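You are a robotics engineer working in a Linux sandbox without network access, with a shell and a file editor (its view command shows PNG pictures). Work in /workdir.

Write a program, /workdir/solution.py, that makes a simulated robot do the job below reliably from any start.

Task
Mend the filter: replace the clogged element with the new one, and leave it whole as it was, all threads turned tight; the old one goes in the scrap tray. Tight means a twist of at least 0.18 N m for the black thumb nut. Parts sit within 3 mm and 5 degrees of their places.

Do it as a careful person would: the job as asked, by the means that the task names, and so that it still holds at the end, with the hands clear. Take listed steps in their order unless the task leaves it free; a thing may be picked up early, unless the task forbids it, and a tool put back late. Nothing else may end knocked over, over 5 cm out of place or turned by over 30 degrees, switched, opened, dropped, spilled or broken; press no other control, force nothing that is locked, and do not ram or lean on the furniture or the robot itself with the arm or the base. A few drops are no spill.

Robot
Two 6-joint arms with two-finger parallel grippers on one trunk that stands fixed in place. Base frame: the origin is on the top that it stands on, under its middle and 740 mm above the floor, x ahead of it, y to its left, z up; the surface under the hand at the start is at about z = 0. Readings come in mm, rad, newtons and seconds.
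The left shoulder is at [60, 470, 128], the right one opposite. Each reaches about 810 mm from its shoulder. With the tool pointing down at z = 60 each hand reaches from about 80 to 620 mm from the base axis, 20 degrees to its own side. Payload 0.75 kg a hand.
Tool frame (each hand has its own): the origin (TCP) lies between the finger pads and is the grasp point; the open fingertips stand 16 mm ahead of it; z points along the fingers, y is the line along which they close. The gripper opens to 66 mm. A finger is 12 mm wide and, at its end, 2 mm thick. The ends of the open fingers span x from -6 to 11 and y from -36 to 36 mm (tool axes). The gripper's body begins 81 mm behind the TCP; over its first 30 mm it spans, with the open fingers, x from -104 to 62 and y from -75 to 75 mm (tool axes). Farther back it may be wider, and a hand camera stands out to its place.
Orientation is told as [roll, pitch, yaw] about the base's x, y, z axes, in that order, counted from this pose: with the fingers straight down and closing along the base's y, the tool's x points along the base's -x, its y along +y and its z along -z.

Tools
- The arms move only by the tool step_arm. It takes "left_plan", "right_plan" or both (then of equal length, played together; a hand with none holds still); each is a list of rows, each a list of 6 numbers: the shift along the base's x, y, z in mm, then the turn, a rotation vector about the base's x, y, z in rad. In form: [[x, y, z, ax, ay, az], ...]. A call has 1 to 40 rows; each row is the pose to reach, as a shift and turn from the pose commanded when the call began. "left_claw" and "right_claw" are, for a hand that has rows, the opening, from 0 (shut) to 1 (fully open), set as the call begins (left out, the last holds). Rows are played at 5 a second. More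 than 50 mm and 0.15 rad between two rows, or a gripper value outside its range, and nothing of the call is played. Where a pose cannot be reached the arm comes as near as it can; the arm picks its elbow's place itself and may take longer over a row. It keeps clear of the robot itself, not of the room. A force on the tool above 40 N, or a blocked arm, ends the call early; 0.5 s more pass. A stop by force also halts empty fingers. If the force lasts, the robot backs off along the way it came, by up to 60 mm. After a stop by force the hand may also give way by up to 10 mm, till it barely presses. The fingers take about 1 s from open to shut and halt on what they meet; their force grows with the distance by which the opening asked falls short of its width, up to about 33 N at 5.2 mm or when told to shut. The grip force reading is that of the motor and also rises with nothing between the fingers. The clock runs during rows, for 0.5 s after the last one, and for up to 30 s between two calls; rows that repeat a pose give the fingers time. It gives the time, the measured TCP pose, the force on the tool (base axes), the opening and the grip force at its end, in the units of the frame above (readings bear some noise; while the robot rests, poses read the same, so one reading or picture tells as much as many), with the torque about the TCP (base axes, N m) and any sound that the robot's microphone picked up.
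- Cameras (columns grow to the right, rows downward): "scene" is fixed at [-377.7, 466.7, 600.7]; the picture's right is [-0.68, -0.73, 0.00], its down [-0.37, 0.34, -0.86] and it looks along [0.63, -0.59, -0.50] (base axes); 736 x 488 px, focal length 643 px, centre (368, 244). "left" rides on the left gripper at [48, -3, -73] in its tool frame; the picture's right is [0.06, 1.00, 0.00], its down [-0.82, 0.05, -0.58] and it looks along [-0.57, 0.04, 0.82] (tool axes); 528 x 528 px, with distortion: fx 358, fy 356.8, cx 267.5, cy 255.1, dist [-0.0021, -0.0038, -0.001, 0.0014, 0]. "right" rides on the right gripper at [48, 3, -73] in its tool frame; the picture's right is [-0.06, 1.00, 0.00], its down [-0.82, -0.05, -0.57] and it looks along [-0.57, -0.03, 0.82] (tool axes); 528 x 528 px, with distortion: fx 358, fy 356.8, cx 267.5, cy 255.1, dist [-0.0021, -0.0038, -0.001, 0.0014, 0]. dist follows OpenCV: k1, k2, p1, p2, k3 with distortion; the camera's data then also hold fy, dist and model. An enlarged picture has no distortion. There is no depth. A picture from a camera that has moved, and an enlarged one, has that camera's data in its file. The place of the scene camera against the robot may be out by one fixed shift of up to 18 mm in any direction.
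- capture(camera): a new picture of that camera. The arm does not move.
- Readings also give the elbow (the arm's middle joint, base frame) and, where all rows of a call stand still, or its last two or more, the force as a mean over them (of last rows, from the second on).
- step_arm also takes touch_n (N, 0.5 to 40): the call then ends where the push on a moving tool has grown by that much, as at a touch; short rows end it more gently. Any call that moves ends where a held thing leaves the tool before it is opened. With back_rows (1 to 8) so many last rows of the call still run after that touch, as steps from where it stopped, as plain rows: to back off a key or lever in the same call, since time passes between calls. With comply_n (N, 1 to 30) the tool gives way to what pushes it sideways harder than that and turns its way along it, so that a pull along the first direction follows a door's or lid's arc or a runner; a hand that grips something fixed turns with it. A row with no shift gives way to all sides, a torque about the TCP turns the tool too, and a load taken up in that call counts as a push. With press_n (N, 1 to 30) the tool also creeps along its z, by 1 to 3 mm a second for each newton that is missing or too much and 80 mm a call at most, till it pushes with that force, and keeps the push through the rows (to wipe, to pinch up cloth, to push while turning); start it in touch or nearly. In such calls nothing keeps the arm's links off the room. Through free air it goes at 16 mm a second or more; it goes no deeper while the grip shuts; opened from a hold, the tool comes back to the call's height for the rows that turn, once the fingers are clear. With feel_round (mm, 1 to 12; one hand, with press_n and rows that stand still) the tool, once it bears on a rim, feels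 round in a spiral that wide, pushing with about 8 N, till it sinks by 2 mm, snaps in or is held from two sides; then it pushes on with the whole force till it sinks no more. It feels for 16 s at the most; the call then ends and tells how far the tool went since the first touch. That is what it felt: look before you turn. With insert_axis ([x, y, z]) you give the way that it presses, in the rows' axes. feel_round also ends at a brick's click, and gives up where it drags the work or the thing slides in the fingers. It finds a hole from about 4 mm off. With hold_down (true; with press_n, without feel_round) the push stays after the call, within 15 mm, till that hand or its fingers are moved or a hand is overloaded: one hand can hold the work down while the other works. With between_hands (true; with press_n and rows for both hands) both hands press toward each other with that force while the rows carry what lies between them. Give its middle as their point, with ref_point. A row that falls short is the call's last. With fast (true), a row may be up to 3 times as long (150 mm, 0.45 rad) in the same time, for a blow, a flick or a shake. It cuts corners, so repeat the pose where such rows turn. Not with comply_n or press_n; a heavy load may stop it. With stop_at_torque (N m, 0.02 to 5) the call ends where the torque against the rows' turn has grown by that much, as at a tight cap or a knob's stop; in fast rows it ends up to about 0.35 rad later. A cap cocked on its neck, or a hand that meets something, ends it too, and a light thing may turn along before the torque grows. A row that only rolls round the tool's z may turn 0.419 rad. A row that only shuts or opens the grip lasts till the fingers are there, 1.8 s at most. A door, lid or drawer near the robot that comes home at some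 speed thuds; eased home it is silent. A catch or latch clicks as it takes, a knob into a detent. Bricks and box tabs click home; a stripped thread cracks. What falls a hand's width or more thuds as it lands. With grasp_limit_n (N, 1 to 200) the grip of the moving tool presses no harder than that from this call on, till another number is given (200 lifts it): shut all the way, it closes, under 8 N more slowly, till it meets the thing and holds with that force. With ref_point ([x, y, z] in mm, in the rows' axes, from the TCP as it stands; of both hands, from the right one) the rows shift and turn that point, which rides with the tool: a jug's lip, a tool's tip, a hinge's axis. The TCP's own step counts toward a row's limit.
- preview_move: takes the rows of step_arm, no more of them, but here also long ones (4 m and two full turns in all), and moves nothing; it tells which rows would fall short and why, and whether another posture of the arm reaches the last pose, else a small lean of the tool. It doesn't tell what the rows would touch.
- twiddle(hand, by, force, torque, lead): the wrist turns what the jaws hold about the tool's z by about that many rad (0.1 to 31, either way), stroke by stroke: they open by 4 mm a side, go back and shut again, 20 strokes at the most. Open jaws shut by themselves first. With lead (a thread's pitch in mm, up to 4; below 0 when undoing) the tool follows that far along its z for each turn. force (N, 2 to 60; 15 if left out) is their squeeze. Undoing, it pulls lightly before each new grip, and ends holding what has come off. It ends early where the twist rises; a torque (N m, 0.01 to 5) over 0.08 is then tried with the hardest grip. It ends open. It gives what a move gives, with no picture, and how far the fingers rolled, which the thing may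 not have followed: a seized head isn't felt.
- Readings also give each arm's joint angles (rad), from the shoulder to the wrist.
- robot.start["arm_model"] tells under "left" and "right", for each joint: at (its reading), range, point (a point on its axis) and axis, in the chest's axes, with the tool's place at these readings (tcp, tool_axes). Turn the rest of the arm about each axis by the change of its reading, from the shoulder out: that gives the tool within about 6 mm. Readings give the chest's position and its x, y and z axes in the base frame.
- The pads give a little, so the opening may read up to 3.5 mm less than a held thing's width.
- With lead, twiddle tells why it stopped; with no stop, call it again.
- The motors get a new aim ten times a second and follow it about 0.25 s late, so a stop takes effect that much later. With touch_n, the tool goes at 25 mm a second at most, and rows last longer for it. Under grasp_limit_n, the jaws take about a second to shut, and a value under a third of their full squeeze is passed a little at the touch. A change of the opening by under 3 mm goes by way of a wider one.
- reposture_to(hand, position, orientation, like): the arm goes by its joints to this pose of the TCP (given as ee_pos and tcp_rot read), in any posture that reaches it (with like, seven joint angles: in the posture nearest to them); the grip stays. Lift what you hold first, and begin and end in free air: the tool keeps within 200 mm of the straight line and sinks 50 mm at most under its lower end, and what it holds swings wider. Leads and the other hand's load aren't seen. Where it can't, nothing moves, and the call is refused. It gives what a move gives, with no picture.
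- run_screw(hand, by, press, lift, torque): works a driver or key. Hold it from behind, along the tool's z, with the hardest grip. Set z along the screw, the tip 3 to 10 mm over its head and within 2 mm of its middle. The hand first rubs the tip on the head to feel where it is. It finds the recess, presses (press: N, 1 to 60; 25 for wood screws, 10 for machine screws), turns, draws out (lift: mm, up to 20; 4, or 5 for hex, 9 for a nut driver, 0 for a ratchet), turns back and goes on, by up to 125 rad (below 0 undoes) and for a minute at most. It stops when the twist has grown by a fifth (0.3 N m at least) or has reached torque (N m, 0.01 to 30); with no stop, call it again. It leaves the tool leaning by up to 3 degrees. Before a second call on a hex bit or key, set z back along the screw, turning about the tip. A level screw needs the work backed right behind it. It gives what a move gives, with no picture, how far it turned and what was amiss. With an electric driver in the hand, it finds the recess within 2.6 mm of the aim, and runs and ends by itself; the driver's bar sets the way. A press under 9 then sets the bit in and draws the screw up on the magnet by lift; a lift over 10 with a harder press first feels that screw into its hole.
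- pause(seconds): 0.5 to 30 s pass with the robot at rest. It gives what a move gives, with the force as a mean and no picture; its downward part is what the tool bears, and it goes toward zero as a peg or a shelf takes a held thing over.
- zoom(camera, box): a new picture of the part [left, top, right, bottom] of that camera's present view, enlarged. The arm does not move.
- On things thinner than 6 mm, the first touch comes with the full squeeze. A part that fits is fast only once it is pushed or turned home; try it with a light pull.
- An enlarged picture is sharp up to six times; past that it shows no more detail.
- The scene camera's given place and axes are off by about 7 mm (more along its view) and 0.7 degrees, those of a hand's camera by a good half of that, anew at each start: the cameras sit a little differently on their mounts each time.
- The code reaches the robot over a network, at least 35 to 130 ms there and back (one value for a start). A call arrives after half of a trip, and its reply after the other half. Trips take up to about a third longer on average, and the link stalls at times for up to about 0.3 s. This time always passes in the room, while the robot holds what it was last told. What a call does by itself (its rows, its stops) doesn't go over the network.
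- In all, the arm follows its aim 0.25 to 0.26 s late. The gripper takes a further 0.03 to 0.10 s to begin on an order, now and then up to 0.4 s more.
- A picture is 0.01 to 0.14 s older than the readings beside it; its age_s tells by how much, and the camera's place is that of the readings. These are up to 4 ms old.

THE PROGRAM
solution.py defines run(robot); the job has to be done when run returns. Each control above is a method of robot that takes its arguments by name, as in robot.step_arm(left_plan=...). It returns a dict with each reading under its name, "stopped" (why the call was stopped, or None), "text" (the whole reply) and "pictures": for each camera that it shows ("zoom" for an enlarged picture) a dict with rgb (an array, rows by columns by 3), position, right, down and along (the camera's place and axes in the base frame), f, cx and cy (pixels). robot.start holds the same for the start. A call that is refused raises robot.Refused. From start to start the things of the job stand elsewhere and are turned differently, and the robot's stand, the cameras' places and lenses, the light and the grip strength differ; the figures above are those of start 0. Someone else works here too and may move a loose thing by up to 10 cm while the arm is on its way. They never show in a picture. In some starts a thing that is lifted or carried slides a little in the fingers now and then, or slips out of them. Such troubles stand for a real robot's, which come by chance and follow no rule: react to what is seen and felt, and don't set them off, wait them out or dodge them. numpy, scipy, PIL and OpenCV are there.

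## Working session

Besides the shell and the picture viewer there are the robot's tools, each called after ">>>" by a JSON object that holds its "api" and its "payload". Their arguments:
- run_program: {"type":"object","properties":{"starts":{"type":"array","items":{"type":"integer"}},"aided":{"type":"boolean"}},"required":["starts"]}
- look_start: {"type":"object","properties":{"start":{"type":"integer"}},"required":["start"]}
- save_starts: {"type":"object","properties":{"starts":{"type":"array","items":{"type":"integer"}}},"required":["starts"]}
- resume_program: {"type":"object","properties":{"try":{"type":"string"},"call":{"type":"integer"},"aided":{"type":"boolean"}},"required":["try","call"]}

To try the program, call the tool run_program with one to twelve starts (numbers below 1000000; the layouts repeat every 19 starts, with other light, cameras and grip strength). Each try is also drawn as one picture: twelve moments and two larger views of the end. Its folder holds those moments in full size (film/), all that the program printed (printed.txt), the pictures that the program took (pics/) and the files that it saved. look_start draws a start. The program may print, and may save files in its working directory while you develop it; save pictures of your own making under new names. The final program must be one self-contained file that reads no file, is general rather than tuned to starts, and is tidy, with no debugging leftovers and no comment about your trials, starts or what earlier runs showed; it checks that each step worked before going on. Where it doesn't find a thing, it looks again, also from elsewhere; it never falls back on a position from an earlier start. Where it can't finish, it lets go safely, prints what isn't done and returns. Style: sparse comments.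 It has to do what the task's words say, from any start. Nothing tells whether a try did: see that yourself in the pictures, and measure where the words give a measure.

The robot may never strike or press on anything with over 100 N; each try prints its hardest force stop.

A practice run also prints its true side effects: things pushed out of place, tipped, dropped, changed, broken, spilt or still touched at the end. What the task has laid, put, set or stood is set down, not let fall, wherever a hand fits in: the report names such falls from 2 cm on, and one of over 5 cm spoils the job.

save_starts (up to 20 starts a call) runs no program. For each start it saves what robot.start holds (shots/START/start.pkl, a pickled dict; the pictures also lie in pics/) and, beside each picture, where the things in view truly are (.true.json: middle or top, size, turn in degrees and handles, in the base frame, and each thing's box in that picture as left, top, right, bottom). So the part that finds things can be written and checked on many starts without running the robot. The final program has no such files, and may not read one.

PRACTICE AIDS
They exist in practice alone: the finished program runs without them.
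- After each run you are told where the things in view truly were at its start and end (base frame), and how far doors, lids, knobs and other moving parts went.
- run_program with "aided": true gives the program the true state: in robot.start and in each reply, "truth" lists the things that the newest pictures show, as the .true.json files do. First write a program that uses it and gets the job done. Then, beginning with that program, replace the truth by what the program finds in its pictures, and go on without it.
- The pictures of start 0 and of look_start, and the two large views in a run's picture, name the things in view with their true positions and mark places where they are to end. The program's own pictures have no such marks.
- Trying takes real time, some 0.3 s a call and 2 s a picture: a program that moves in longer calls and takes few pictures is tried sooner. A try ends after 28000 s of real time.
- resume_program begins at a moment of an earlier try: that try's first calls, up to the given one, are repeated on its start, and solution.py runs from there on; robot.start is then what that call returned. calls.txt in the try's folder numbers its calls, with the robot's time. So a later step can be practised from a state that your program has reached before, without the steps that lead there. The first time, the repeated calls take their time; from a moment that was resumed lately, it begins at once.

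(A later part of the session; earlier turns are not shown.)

```bash
cd /workdir && ls && wc -l src/* dev/* && cat src/a_vision.py
```

```text
dev
pics
runs
shots
solution.py
src
start0
   324 src/a_vision.py
   199 src/b_arm.py
   455 src/c_job.py
    14 dev/an1.py
    10 dev/an2.py
    15 dev/an3.py
    10 dev/an4.py
    34 dev/ana.py
    30 dev/ana2.py
   335 dev/core.py
    10 dev/devutil.py
    36 dev/exp1.py
    19 dev/exp2.py
    42 dev/exp3.py
    10 dev/exp4.py
    71 dev/fing.py
    34 dev/geo1.py
    18 dev/geo2.py
    54 dev/geo3.py
    49 dev/geo4.py
    27 dev/geo5.py
    25 dev/hooks.py
    46 dev/lib.py
    13 dev/loc.py
     4 dev/m1.py
     9 dev/mk.sh
     7 dev/mont.py
    15 dev/plot.py
    10 dev/v1.py
     9 dev/v2.py
  1934 total
"""Replaces the clogged element of the vacuum filter. Lengths are in mm, angles in rad."""
import itertools
from dataclasses import dataclass

import cv2
import numpy as np
from scipy import ndimage
from scipy.spatial.transform import Rotation

UP = np.array([0.0, 0.0, 1.0])
DOWN = np.diag([-1.0, 1.0, -1.0])
SCREWS = np.array([[x, y, 11.0] for x in (-35, 35) for y in (-50, 50)])
ROD_TIP = 123.4
SHADES = {"dark": (-0.8, -0.8, -0.8), "blue": (-1.5, -1.5, 3), "pale": (3, -6, 3), "orange": (1.5, -1.5, 0)}


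@dataclass(eq=False)
class Part:
    """A round part. Its pose is the middle of its top and the axis that points out of the top.

    Its figure serves to find it and its edges to measure it. Each entry is a cylinder: radius, depths of its two
    ends, the stretches of its outline that show, and the shade by which the inside stands out.
    """
    name: str
    width: float
    height: float
    seat: float
    grip_depth: float
    figure: tuple
    edges: tuple
    top: np.ndarray = None
    axis: np.ndarray = None
    fitted: bool = True


ELEMENT = (39.0, 56.0, 107.0, 10.0,
           ((19.85, 0.5, 3.6, "upper lower", "blue"), (19.5, 0.5, 56.0, "upper lower sides", "pale")),
           ((19.85, 0.5, 3.6, "upper lower", "blue"), (19.85, 3.6, 55.6, "lower", "blue"),
            (5.1, 0.0, 0.0, "ring", "any"), (4.1, 1.0, 1.0, "ring", "any")))
BOWL = (57.0, 72.0, 116.0, 12.0,
        ((28.0, 2.5, 72.0, "upper lower sides", "pale"),),
        ((28.5, 4.5, 72.0, "lower sides", "any"), (25.0, 0.0, 0.0, "upper", "any"), (28.5, 4.5, 4.5, "lower", "any")))
NUT = (29.0, 19.0, 135.0, 0.0,
       ((14.5, 0.9, 12.0, "upper lower", "dark"), (14.5, 0.9, 12.0, "upper lower", "pale")),
       ((14.75, 0.9, 13.0, "upper", "dark"), (14.75, 0.9, 13.0, "lower", "any"),
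        (3.4, 0.6, 0.6, "ring", "any"), (4.05, 0.0, 0.0, "ring", "any")))
TIP_EDGES = ((1.98, 0.0, 0.0, "ring", "any"), (2.95, 1.0, 10.0, "upper sides", "any"))


class Trouble(Exception):
    pass


class Slipped(Trouble):
    pass


def turn(vector):
    return Rotation.from_rotvec(vector).as_matrix()


def turn_of(matrix):
    return Rotation.from_matrix(matrix).as_rotvec()


def norm(v):
    return np.linalg.norm(v, axis=-1)


def unit(v):
    return v / np.maximum(norm(v), 1e-9)[..., None]


def dot(a, b):
    return (a * b).sum(-1)


def flat(v):
    return v * [1, 1, 0]


def heading(angle):
    return np.stack([np.cos(angle), np.sin(angle), np.zeros_like(angle)], -1)


def pointing_down(yaw, lean=0.0):
    return turn(UP * yaw) @ turn([0, -lean, 0]) @ DOWN


def onto(a, b):
    """The least rotation that takes the direction a to b."""
    across = np.cross(a, b)
    return turn(unit(across) * np.arctan2(norm(across), a @ b))


def level_grid(centre, half, step):
    a = np.arange(-half, half + step / 2, step)
    return centre + np.stack(np.meshgrid(a, a, [0.0], indexing="ij"), -1)[:, :, 0]


def best_motion(points, normals, gaps, pivot, sigma, scale, gone=0.0):
    """The shift and turn about the pivot that move points by the gaps along their normals, heedless of strays."""
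    rows, x = np.c_[normals, np.cross(points - pivot, normals)] * sigma, np.zeros(6)
    for width in (8, 4, 2, 1, 1, 1):
        weight = 1 / ((width * scale) ** 2 + (rows @ x - gaps) ** 2)
        x = np.linalg.solve(rows.T @ (rows * weight[:, None]) + np.eye(6), rows.T @ (weight * gaps) - gone / sigma)
    return x * sigma


class View:
    """A picture with its camera, and the pose and opening of the fingers that stand in it."""

    def __init__(self, picture, position=None, axes=None, hand=None):
        self.picture, self.hand = picture, hand
        self.position = np.array(picture["position"], float) if position is None else position
        self.axes = np.c_[picture["right"], picture["down"], picture["along"]] if axes is None else axes
        self.focal = np.array([picture["f"], picture.get("fy", picture["f"])])
        self.centre = np.array([picture["cx"], picture["cy"]])
        self.size = np.array(picture["rgb"].shape[1::-1])

    def moved(self, shift, rotation, pivot):
        def carry(point):
            return pivot + shift + rotation @ (point - pivot)
        hand = self.hand and (carry(self.hand[0]), rotation @ self.hand[1], self.hand[2])
        return View(self.picture, carry(self.position), rotation @ self.axes, hand)

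    def project(self, points):
        local = (points - self.position) @ self.axes
        x, y = (local[..., i] / np.maximum(local[..., 2], 1.0) for i in (0, 1))
        k1, k2, p1, p2 = self.picture.get("dist", np.zeros(4))[:4]
        r = np.minimum(x * x + y * y, 2.0)
        gain = 1 + r * (k1 + r * k2)
        return self.centre + self.focal * np.stack([x * gain + 2 * p1 * x * y + p2 * (r + 2 * x * x),
                                                    y * gain + 2 * p2 * x * y + p1 * (r + 2 * y * y)], -1)

    def pixel_size(self, point):
        return max((point - self.position) @ self.axes[:, 2], 1.0) / self.focal[0]

    def shows(self, points):
        pixels = self.project(points)
        seen = np.all((pixels > 2) & (pixels < self.size - 2), -1)
        if self.hand:
            tcp, rotation, opening = self.hand
            eye, ray = (self.position - tcp) @ rotation, (points - self.position) @ rotation
            for x in (12, -4):
                hit = eye + ray * ((x - eye[0]) / np.minimum(ray[..., :1], -1e-3))
                seen &= (hit[..., 2] > 18) | (abs(hit[..., 1]) < opening / 2 - 1.5)
        return seen

    def colours(self, points, blur=0.7):
        pixels = (self.project(points) - 0.5).reshape(-1, 2).T[::-1]
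        image = cv2.GaussianBlur(self.picture["rgb"].astype(np.float32), (0, 0), blur)
        values = [ndimage.map_coordinates(image[..., i], pixels, order=1, mode="nearest") for i in range(3)]
        return np.stack(values, -1).reshape(points.shape)

    def contrast(self, shade, points, outward, span):
        """How much the shade falls across each point of an outline; about 1 at a plain edge."""
        blur = np.clip(0.3 * span / self.pixel_size(points.reshape(-1, 3).mean(0)), 0.7, 6)
        pair = self.colours(np.stack([points - span * outward, points + span * outward]), blur)
        return measure(shade, pair[0] - pair[1]) / (pair.mean((0, -1)) + 15)

    def edges(self, shade, points, outward, reach):
        """How far out from each point of an outline the picture's edge lies, and how strong it is."""
        pixel = self.pixel_size(points.mean(0))
        step = max(reach / 16, pixel / 2)
        offsets = np.arange(-21, 22) * step
        profile = self.colours(points[:, None] + offsets[:, None] * outward[:, None], max(0.7, step / pixel))
        slope = measure(shade, -6 * ndimage.gaussian_filter1d(profile, 1.2, order=1, axis=1))
        slope /= profile.mean((1, 2))[:, None] + 15
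        near = np.maximum(1 - 0.6 * (offsets / reach) ** 2, 0)
        best = (np.sqrt(np.maximum(slope, 0)) * near)[:, 1:-1].argmax(1) + 1
        a, b, c = (slope[np.arange(len(best)), best + i] for i in (-1, 0, 1))
        return offsets[best] + step * np.clip(0.5 * (a - c) / np.minimum(a - 2 * b + c, -1e-9), -1, 1), b


def measure(shade, colours):
    return 3 * norm(colours) if shade == "any" else colours @ np.array(SHADES[shade], np.float32)


def outline(eye, top, axis, radius, start, end, stretches, count):
    """Points on the outline of cylinders as seen from the eye, and the outward directions there."""
    top, axis = top[..., None, :], axis[..., None, :]
    height = dot(eye - top, axis)
    radial = eye - top - height[..., None] * axis
    front, side = unit(radial), unit(np.cross(axis, radial))
    graze = np.arccos(np.minimum(radius / np.maximum(norm(radial), 1e-6), 1))
    t = (np.arange(count) + 0.5) / count * 2 - 1
    near, far = t * graze, np.pi + t * (np.pi - graze)
    points, outward = [], []
    for stretch in stretches.split():
        angle, depth = {"upper": (np.where(height > -start, far, near), start),
                        "lower": (np.where(height < -end, far, near), end),
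                        "sides": (np.sign(t) * graze, (start + abs(t) * (end - start))[:, None]),
                        "ring": (np.pi * t + 0 * graze, start)}[stretch]
        spoke = np.cos(angle)[..., None] * front + np.sin(angle)[..., None] * side
        point = top - depth * axis + radius * spoke
        normal = spoke
        if stretch != "sides":
            normal = unit(np.cross(np.cross(axis, spoke), point - eye))
            away = spoke if stretch == "ring" else spoke + axis * (1e-3 if stretch == "upper" else -1e-3)
            normal = normal * np.sign(dot(normal, away))[..., None]
        points.append(point)
        outward.append(normal)
    return np.concatenate(points, -2), np.concatenate(outward, -2)


def trace(view, edges, top, axis, reach):
    """The edges that the picture shows near a part's pose: points, normals, gaps, and how many were looked for."""
    found, wanted = [], 0
    for radius, start, end, stretches, shade in edges:
        points, outward = outline(view.position, top, axis, radius, start, end, stretches, 36)
        gaps, strength = view.edges(shade, points, outward, min(reach, radius / 2))
        seen = view.shows(points) & view.shows(points + 1.0 * outward)
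        found.append(np.c_[points, outward, gaps][seen & (strength > 0.15)])
        wanted += seen.sum()
    found = np.vstack(found)
    return found[:, :3], found[:, 3:6], found[:, 6], wanted


def refine(view, edges, top, axis, sigma, reach=3.0):
    """Fits a part's pose to the picture; also gives the share of its edges that agree."""
    gone, fine = np.zeros(6), 0.12 + 0.3 * view.pixel_size(top)
    for reach in np.geomspace(reach, 4 * fine, 4):
        points, normals, gaps, wanted = trace(view, edges, top, axis, reach)
        motion = best_motion(points, normals, gaps, top, np.array(sigma, float), max(fine, reach / 8), gone)
        top, axis, gone = top + motion[:3], turn(motion[3:]) @ axis, gone + motion
    return top, axis, np.sum(abs(gaps) < 2.5 * fine) / max(wanted, 60)


def likeness(view, figure, tops, axes, span):
    """How well a figure stands out at each of many poses, up to 1."""
    scores = []
    for *cylinder, shade in figure:
        points, outward = outline(view.position, tops, axes, *cylinder, 8)
        seen = view.shows(points)
        score = np.clip(view.contrast(shade, points, outward, span), -0.5, 1)
        scores.append((score * seen).sum(-1) / np.maximum(seen.sum(-1), 0.8 * seen.shape[-1]))
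    return np.mean(scores, 0)


def best_places(view, figure, centre, half, step, axis=UP):
    """The places on a level where a figure stands out most, best first, with their scores."""
    tops = level_grid(centre, half, step)
    score, seen = np.zeros(tops.shape[:2]), view.shows(tops)
    if seen.any():
        score[seen] = likeness(view, figure, tops[seen], axis, 0.9 * step)
    peaks = (score == ndimage.maximum_filter(score, 7)) & (score > 0.2)
    order = np.argsort(-score[peaks])
    return list(zip(tops[peaks][order], score[peaks][order]))


def find_mount(view, opening):
    """How far a hand camera (view in tool axes) truly sits from its given place, told by the open fingers."""
    y, points, outward = opening / 2, [], []
    for side in ([1, -1, 1], [1, 1, 1]):
        for a, b, count in (([8.9, y, 16], [0.6, y, 16], 10), ([-0.65, y, 14.5], [-4.4, y, -8], 16),
                            ([14.3, y + 5.3, -2], [10.3, y + 0.55, 14.5], 16)):
            line = np.linspace(a, b, count) * side
            points.append(line)
            outward.append(unit(np.cross(line - view.position, line[-1] - line[0])) * side[1])
    points, outward = np.vstack(points), np.vstack(outward)
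    span = np.arange(-12, 12.1, 1.0)
    shifts = np.array(list(itertools.product(span, span, span[::2])))
    mount = shifts[np.clip(view.contrast("dark", points - shifts[:, None], outward, 0.8), -0.5, 0.5).mean(1).argmax()]
    for reach in (1.4, 0.9, 0.6):
        gaps, strength = view.edges("dark", points - mount, outward, reach)
        good = strength > 0.15
        mount = mount - best_motion(points[good], outward[good], gaps[good], 0.0,
                                    np.array([4, 4, 5, 1e-6, 1e-6, 1e-6]), 0.12, np.r_[-mount, 0, 0, 0])[:3]
    return mount, np.mean(good & (abs(gaps) < 0.3))


def screw_spots(view, centre, half):
    """Places on the level of the plate's screws that look like a bright ring round a dark hole, and how much so."""
    step = 0.25
    grid = level_grid(flat(centre) + UP * SCREWS[0, 2], half, step)
    grey = view.colours(grid, 0.5).mean(2)
    r = np.hypot(*np.mgrid[-14:15, -14:15]) * step
    window = ((r < 3.3) / np.sum(r < 3.3)).astype(np.float32)
    ring = np.interp(r, [1.5, 2.4], [0, 1]).astype(np.float32)
    ring -= (ring * window).sum()
    ring /= np.sqrt((ring ** 2 * window).sum())
    spread = cv2.filter2D(grey ** 2, -1, window) - cv2.filter2D(grey, -1, window) ** 2
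    match = cv2.filter2D(grey, -1, ring * window) / np.sqrt(np.maximum(spread, 0) + 9)
    peaks = np.argwhere(((match == ndimage.maximum_filter(match, 9)) & (match > 0.78))[1:-1, 1:-1]) + 1
    spots = []
    for i, j in peaks[np.argsort(-match[tuple(peaks.T)])[:14]]:
        fine = [0.5 * (a - c) / min(a - 2 * b + c, -1e-9) for a, b, c in (match[i - 1:i + 2, j], match[i, j - 1:j + 2])]
        spots.append([*(grid[i, j, :2] + step * np.array(fine)), match[i, j]])
    return np.array(spots).reshape(-1, 3)


def match_screws(spots, screws, slack, swing):
    """Pairs of a screw and the spot where it shows, for the pattern shifted and turned within the given bounds."""
    seen, model = spots[:, 0] + 1j * spots[:, 1], screws[:, 0] + 1j * screws[:, 1]
    best, pairs = 0.0, []
    for (i, j), (a, b) in itertools.product(itertools.permutations(range(len(seen)), 2),
                                            itertools.combinations(range(4), 2)):
        spin = (seen[j] - seen[i]) / (model[b] - model[a])
        placed = (model - model[a]) * spin + seen[i]
        shift = abs(placed.mean() - model.mean())
        if abs(abs(spin) - 1) > 0.12 or abs(np.angle(spin)) > swing or shift > slack:
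            continue
        gaps = abs(placed[:, None] - seen)
        hits = [(k, gaps[k].argmin()) for k in range(4) if gaps[k].min() < min(5, slack)]
        score = sum(spots[n, 2] for _, n in hits) - shift / 100
        if score > best:
            best, pairs = score, [(screws[k], np.r_[spots[n, :2], screws[k, 2]]) for k, n in hits]
    return pairs


def line_up(eye, pairs, pivot, sigma, scale):
    """The shift and turn about the pivot that put each pair's first point on the line of sight to its second."""
    model, seen = (np.array(points) for points in zip(*pairs))
    rays = unit(seen - eye)
    across = unit(np.cross(rays, [1.0, 0, 0]))
    normals = np.vstack([across, np.cross(rays, across)])
    shift, rotation = np.zeros(3), np.eye(3)
    for width in (30, 10, 3, 1, 1):
        points = np.tile((model - pivot) @ rotation.T + pivot + shift, (2, 1))
        gaps = dot(eye - points, normals)
        motion = best_motion(points, normals, gaps, pivot + shift, sigma, width * scale, np.r_[shift, turn_of(rotation)])
        shift, rotation = shift + motion[:3], turn(motion[3:]) @ rotation
    return shift, rotation, abs(gaps).max()
```

```bash
cd /workdir && cat src/b_arm.py && cat dev/hooks.py dev/mk.sh dev/m1.py
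```

```text
class Rig:
    """The robot and its latest readings."""

    def __init__(self, robot):
        self.robot, self.state = robot, robot.start

    def step(self, **arguments):
        self.state = self.robot.step_arm(**arguments)
        return self.state["stopped"]

    def picture(self, camera, box=None):
        if box is None:
            return self.robot.capture(camera=camera)["pictures"][camera]
        return self.robot.zoom(camera=camera, box=box)["pictures"]["zoom"]


class Arm:
    """One arm. Poses are true ones: the readings, corrected by joint offsets that its camera has measured."""
    DEAD_BAND = np.array([1.5, 12.0, 5.0, 1.0, 1.0, 1.0]) * 1e-3

    def __init__(self, rig, side):
        self.rig, self.side = rig, side
        model = rig.robot.start["arm_model"][side]
        self.used = [j for j, axis in enumerate(model["axis"]) if np.any(axis)]
        chest = np.array(rig.state["chest position"])
        self.axes = unit(np.array(model["axis"])[self.used])
        self.pivots = np.array(model["point"])[self.used] + chest
        self.zero, self.limits = np.array(model["at"])[self.used], np.array(model["range"])[self.used]
        self.tcp = np.array(model["tcp"]) + chest
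        self.tool = Rotation.from_matrix(np.array(model["tool_axes"]).T).as_matrix()
        self.offsets, self.slack, self.mount = np.zeros(6), np.zeros(6), np.zeros(3)
        self.eye = self.load = self.load_top = self.load_axis = None

    def read(self, name):
        return np.array(self.rig.state[f"{self.side}_{name}"], float)

    def chain(self, q):
        """The tool's position, rotation and Jacobian at the given joint angles."""
        rotation, shift, axes, pivots = np.eye(3), np.zeros(3), [], []
        for axis, pivot, own in zip(self.axes, self.pivots, turn(self.axes * (q - self.zero)[:, None])):
            axes.append(rotation @ axis)
            pivots.append(rotation @ pivot + shift)
            shift = shift + rotation @ (pivot - own @ pivot)
            rotation = rotation @ own
        tcp = rotation @ self.tcp + shift
        return tcp, rotation @ self.tool, np.vstack([np.cross(axes, tcp - np.array(pivots)).T, np.transpose(axes)])

    def solve(self, position, rotation, q):
        """Joint angles for a pose, from q on; None where there are none."""
        scale = np.array([1, 1, 1, 200, 200, 200])
        for _ in range(40):
            p, r, jac = self.chain(q)
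            error = np.r_[position - p, turn_of(rotation @ r.T)] * scale
            if norm(error) < 0.02:
                return q
            jac = jac * scale[:, None]
            step = np.linalg.solve(jac.T @ jac + 20 * np.eye(6), jac.T @ error)
            q = q + step * min(1.0, 0.4 / abs(step).max())
        return None

    def posture(self, position, rotation):
        """Joint angles for a pose that lies well within reach, else None."""
        q = self.solve(position, rotation, self.zero)
        if q is None:
            return None
        q[5] = (q[5] + np.pi) % (2 * np.pi) - np.pi
        margin = np.array([0.1, 0.05, 0.45, 0.1, 0.05, 0.2])
        return q if np.all((q - self.offsets > self.limits[:, 0] + margin) & (q - self.offsets < self.limits[:, 1] - margin)) else None

    def within_reach(self, position, rotation):
        """The position, drawn toward the shoulder as far as need be."""
        for _ in range(30):
            if self.posture(position, rotation) is not None:
                return position
            position = position - 8 * unit(position - self.pivots[1] - UP * (position[2] - self.pivots[1, 2]) * 0.7)
        raise Trouble(f"a pose is out of the {self.side} arm's reach")

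    def bearing(self, position):
        return np.arctan2(*(position - self.pivots[0])[1::-1])

    def joints(self):
        """The joint readings are coarse; the tool's read pose refines them."""
        q = self.read("joint angles")[self.used]
        p, r, jac = self.chain(q)
        rotation = Rotation.from_euler("xyz", self.read("tcp_rot")).as_matrix() @ DOWN
        weight = 1 / np.array([0.12] * 3 + [0.002] * 3)
        error, jac = np.r_[self.read("ee_pos") - p, turn_of(rotation @ r.T)] * weight, jac * weight[:, None]
        return q + np.linalg.solve(jac.T @ jac + np.eye(6) / 0.0007 ** 2, jac.T @ error) + self.offsets

    def pose(self):
        return self.chain(self.joints())[:2]

    def correct(self, shift, rotation, pivot):
        """Takes note that the hand truly stands so much shifted and turned about the pivot."""
        q = self.joints()
        p, r, _ = self.chain(q)
        true = self.solve(pivot + shift + rotation @ (p - pivot), rotation @ r, q)
        if true is not None:
            self.offsets = self.offsets + true - q

    def follow(self, path, claw=None, **options):
        """Plays a path of joint angles, with each joint's dead band taken up beforehand. Tells why it stopped, if so."""
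        if claw is not None:
            options[f"{self.side}_claw"] = float(np.clip(claw / 66, 0, 1))
        for first in range(0, len(path), 40):
            q, slack, rows = self.joints() - self.offsets, self.slack, []
            aim_p, aim_r, _ = self.chain(q + slack)
            for new in np.array(path[first:first + 40]) - self.offsets:
                slack = np.where(abs(new - q) > 5e-4, self.DEAD_BAND * np.sign(new - q), slack)
                q = new
                p, r, _ = self.chain(q + slack)
                rows.append([*(p - aim_p), *turn_of(r @ aim_r.T)])
            stopped = self.rig.step(**{f"{self.side}_plan": np.round(rows, 5).tolist()}, **options)
            self.slack = np.clip(q + slack - self.joints() + self.offsets, -self.DEAD_BAND, self.DEAD_BAND)
            if self.load and self.read("opening") < self.load.width - 12:
                part, self.load = self.load, None
                raise Slipped(f"the {part.name} slipped out of the fingers")
            if stopped:
                return stopped
        return None

    def go(self, position, rotation=None, pace=25.0, **options):
        """Moves along a straight line; pace is the longest row."""
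        path = [self.joints()]
        p0, r0, _ = self.chain(path[0])
        rotation = r0 if rotation is None else rotation
        roll = 0.0
        if norm(turn_of(rotation @ r0.T)) > 0.5 and self.posture(position, rotation) is not None:
            roll = self.posture(position, rotation)[5] - path[0][5]
        spin = turn_of(rotation @ turn(-UP * roll) @ r0.T)
        count = int(np.ceil(1.5 * max(norm(position - p0) / pace, (norm(spin) + abs(roll)) / 0.1, 0.1)))
        for t in np.linspace(0, 1, count + 1)[1:]:
            t = t * t * (3 - 2 * t)
            path.append(self.solve(p0 + t * (position - p0), turn(t * spin) @ r0 @ turn(UP * t * roll), path[-1]))
            if path[-1] is None:
                raise Trouble(f"a move leads out of the {self.side} arm's reach")
        return self.follow(path[1:], **options)

    def rise(self, height, **options):
        p, r = self.pose()
        return self.go(p + UP * height, r, **options)

    def settle(self, position, rotation, tolerance=0.5, height=1.5, point=np.zeros(3), tries=8):
        """Brings a point of the tool (tool axes) to where it lies in the given pose; the wrist does the last bit."""
        if norm(self.pose()[0] - position) > 6 + height or norm(turn_of(rotation @ self.pose()[1].T)) > 0.04:
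            self.go(position, rotation, pace=15)
        weight = np.array([1, 1, 0.5, 50, 50, 30])
        for _ in range(tries):
            q = self.joints()
            p, r, jac = self.chain(q)
            jac[:3] += np.cross(jac[3:].T, r @ point).T
            error = np.r_[position + rotation @ point - p - r @ point, turn_of(rotation @ r.T)]
            log('      settle', error[:3], np.degrees(error[3:]))  #D
            near = abs(error[2]) < height and norm(error[3:5]) < 0.02 and norm(error[:2]) < 2.5
            if near and norm(error[:2]) < tolerance:
                return True
            if near and r[2, 2] < -0.97:
                step = np.r_[0, 0, 0, np.linalg.solve(jac[:2, 3:5], error[:2]), 0]
            else:
                if abs(np.linalg.solve(jac, error)[1]) < 0.004:
                    jac[:, 1] = 0
                jac *= weight[:, None]
                step = np.linalg.solve(jac.T @ jac + 200 * np.eye(6), jac.T @ (error * weight))
            self.follow([q + 0.85 * step] * 2)
        return False

    def roll(self, angle, pace=0.4, **options):
        """Turns the last joint alone, clockwise as seen from behind the tool."""
        t = np.linspace(0, angle, int(np.ceil(abs(angle) / pace)) + 1)[1:]
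        return self.follow(self.joints() + t[:, None] * np.eye(6)[5], **options)

    def claw(self, opening, **options):
        travel = abs(opening - self.read("opening")) if opening else 20
        return self.follow([self.joints()] * int(2 + travel / 15), claw=opening, **options)

    def look(self, points=None, margin=4.0):
        """A picture of the hand's camera, enlarged round the points if any are given."""
        q = self.joints()
        (read_p, read_r, _), (p, r, _) = self.chain(q - self.offsets), self.chain(q)
        box = None
        if points is not None:
            view = self.eye.moved(p + r @ self.mount, r, np.zeros(3))
            pixels, margin = view.project(points), margin / view.pixel_size(points.mean(0))
            low, high = np.maximum(pixels.min(0) - margin, 0), np.minimum(pixels.max(0) + margin, view.size)
            half = view.size / 2 * np.clip(((high - low) / view.size).max(), 1 / 6, 1)
            middle = np.clip((low + high) / 2, half, view.size - half)
            box = np.r_[middle - half, middle + half].round().astype(int).tolist()
        view = View(self.rig.picture(self.side, box)).moved(p - read_p + r @ self.mount, r @ read_r.T, read_p)
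        view.hand = p, r, float(self.read("opening"))
        return view

    def measure_mount(self):
        p, r, _ = self.chain(self.joints() - self.offsets)
        self.eye = View(self.rig.picture(self.side)).moved(-p, r.T, p)
        self.mount, share = find_mount(self.eye, float(self.read("opening")))
        log('mount', self.side, self.mount, round(share, 2))  #D
        return share > 0.7
import pickle as _pk, numpy as _np, time as _time
_np.set_printoptions(suppress=True,linewidth=200,precision=2)
LOG=[]; PX=None
def log(*a): print(f'[{PX.n if PX else 0}]',*a,flush=True)
def keep(tag,**k): LOG.append((tag,dict(k,n=PX.n)))
NAMES={'thumb nut':'black thumb nut','bowl':'clear filter bowl','clogged element':'clogged element','new element':'element'}
def truth_of(job,part):
    return [('T',t['centre'],t['tilt'],t['yaw']) for t in PX.truth if t['name']==NAMES[part.name] and 'centre' in t]
def trail(job,arm,tag,point=_np.zeros(3)):
    p,r=arm.pose(); log('  ',tag,p+r@point-job.centre,'tilt',r[:2,2]*57.3,'q5',arm.joints()[5].round(2),'F',arm.read('ft_force'),arm.read('moment'),arm.read('opening'),truth_of(job,arm.load) if arm.load else '','t',job.rig.state['t'])
class Proxy:
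    def __init__(s,r):
        global PX
        s._r=r; s.start=r.start; s.Refused=r.Refused; s.n=0; s.truth=r.start.get('truth',[]); PX=s
    def __getattr__(s,name):
        def f(**k):
            res=getattr(s._r,name)(**k); s.n+=1
            if 'truth' in res: s.truth=res['truth']
            LOG.append((name,dict(n=s.n,args=k,res={a:b for a,b in res.items() if a!='pictures'})))
            if name not in('capture','zoom'):
                extra=[l for l in res['text'].split('\n') if l and not l.startswith(('left_','right_','chest','t:','left joints','right joints'))]
                if res.get('stopped') or extra: log('>>',name,{a:b for a,b in k.items() if 'plan' not in a},'->',res.get('stopped'),extra)
            return res
        return f
def dump(): _pk.dump(LOG,open('log.pkl','wb'))
#!/bin/bash
# builds a development solution.py from the hooks and the given parts
cd /workdir; cat dev/hooks.py "$@" > solution.py
cat >> solution.py <<'EOT'

def run(robot):
    try: main(Proxy(robot))
    finally: dump()
EOT
def main(robot):
    job=Job(robot)
    job.prepare(); job.take_off_nut(); job.take_off_bowl(); job.scrap_old(); job.fit(job.new); job.fit(job.bowl); job.fit(job.nut)
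    keep('state',centre=job.centre,yaw=job.yaw,arm={k:v for k,v in job.right.__dict__.items() if k in('offsets','slack','mount','load_top','load_axis')})
```

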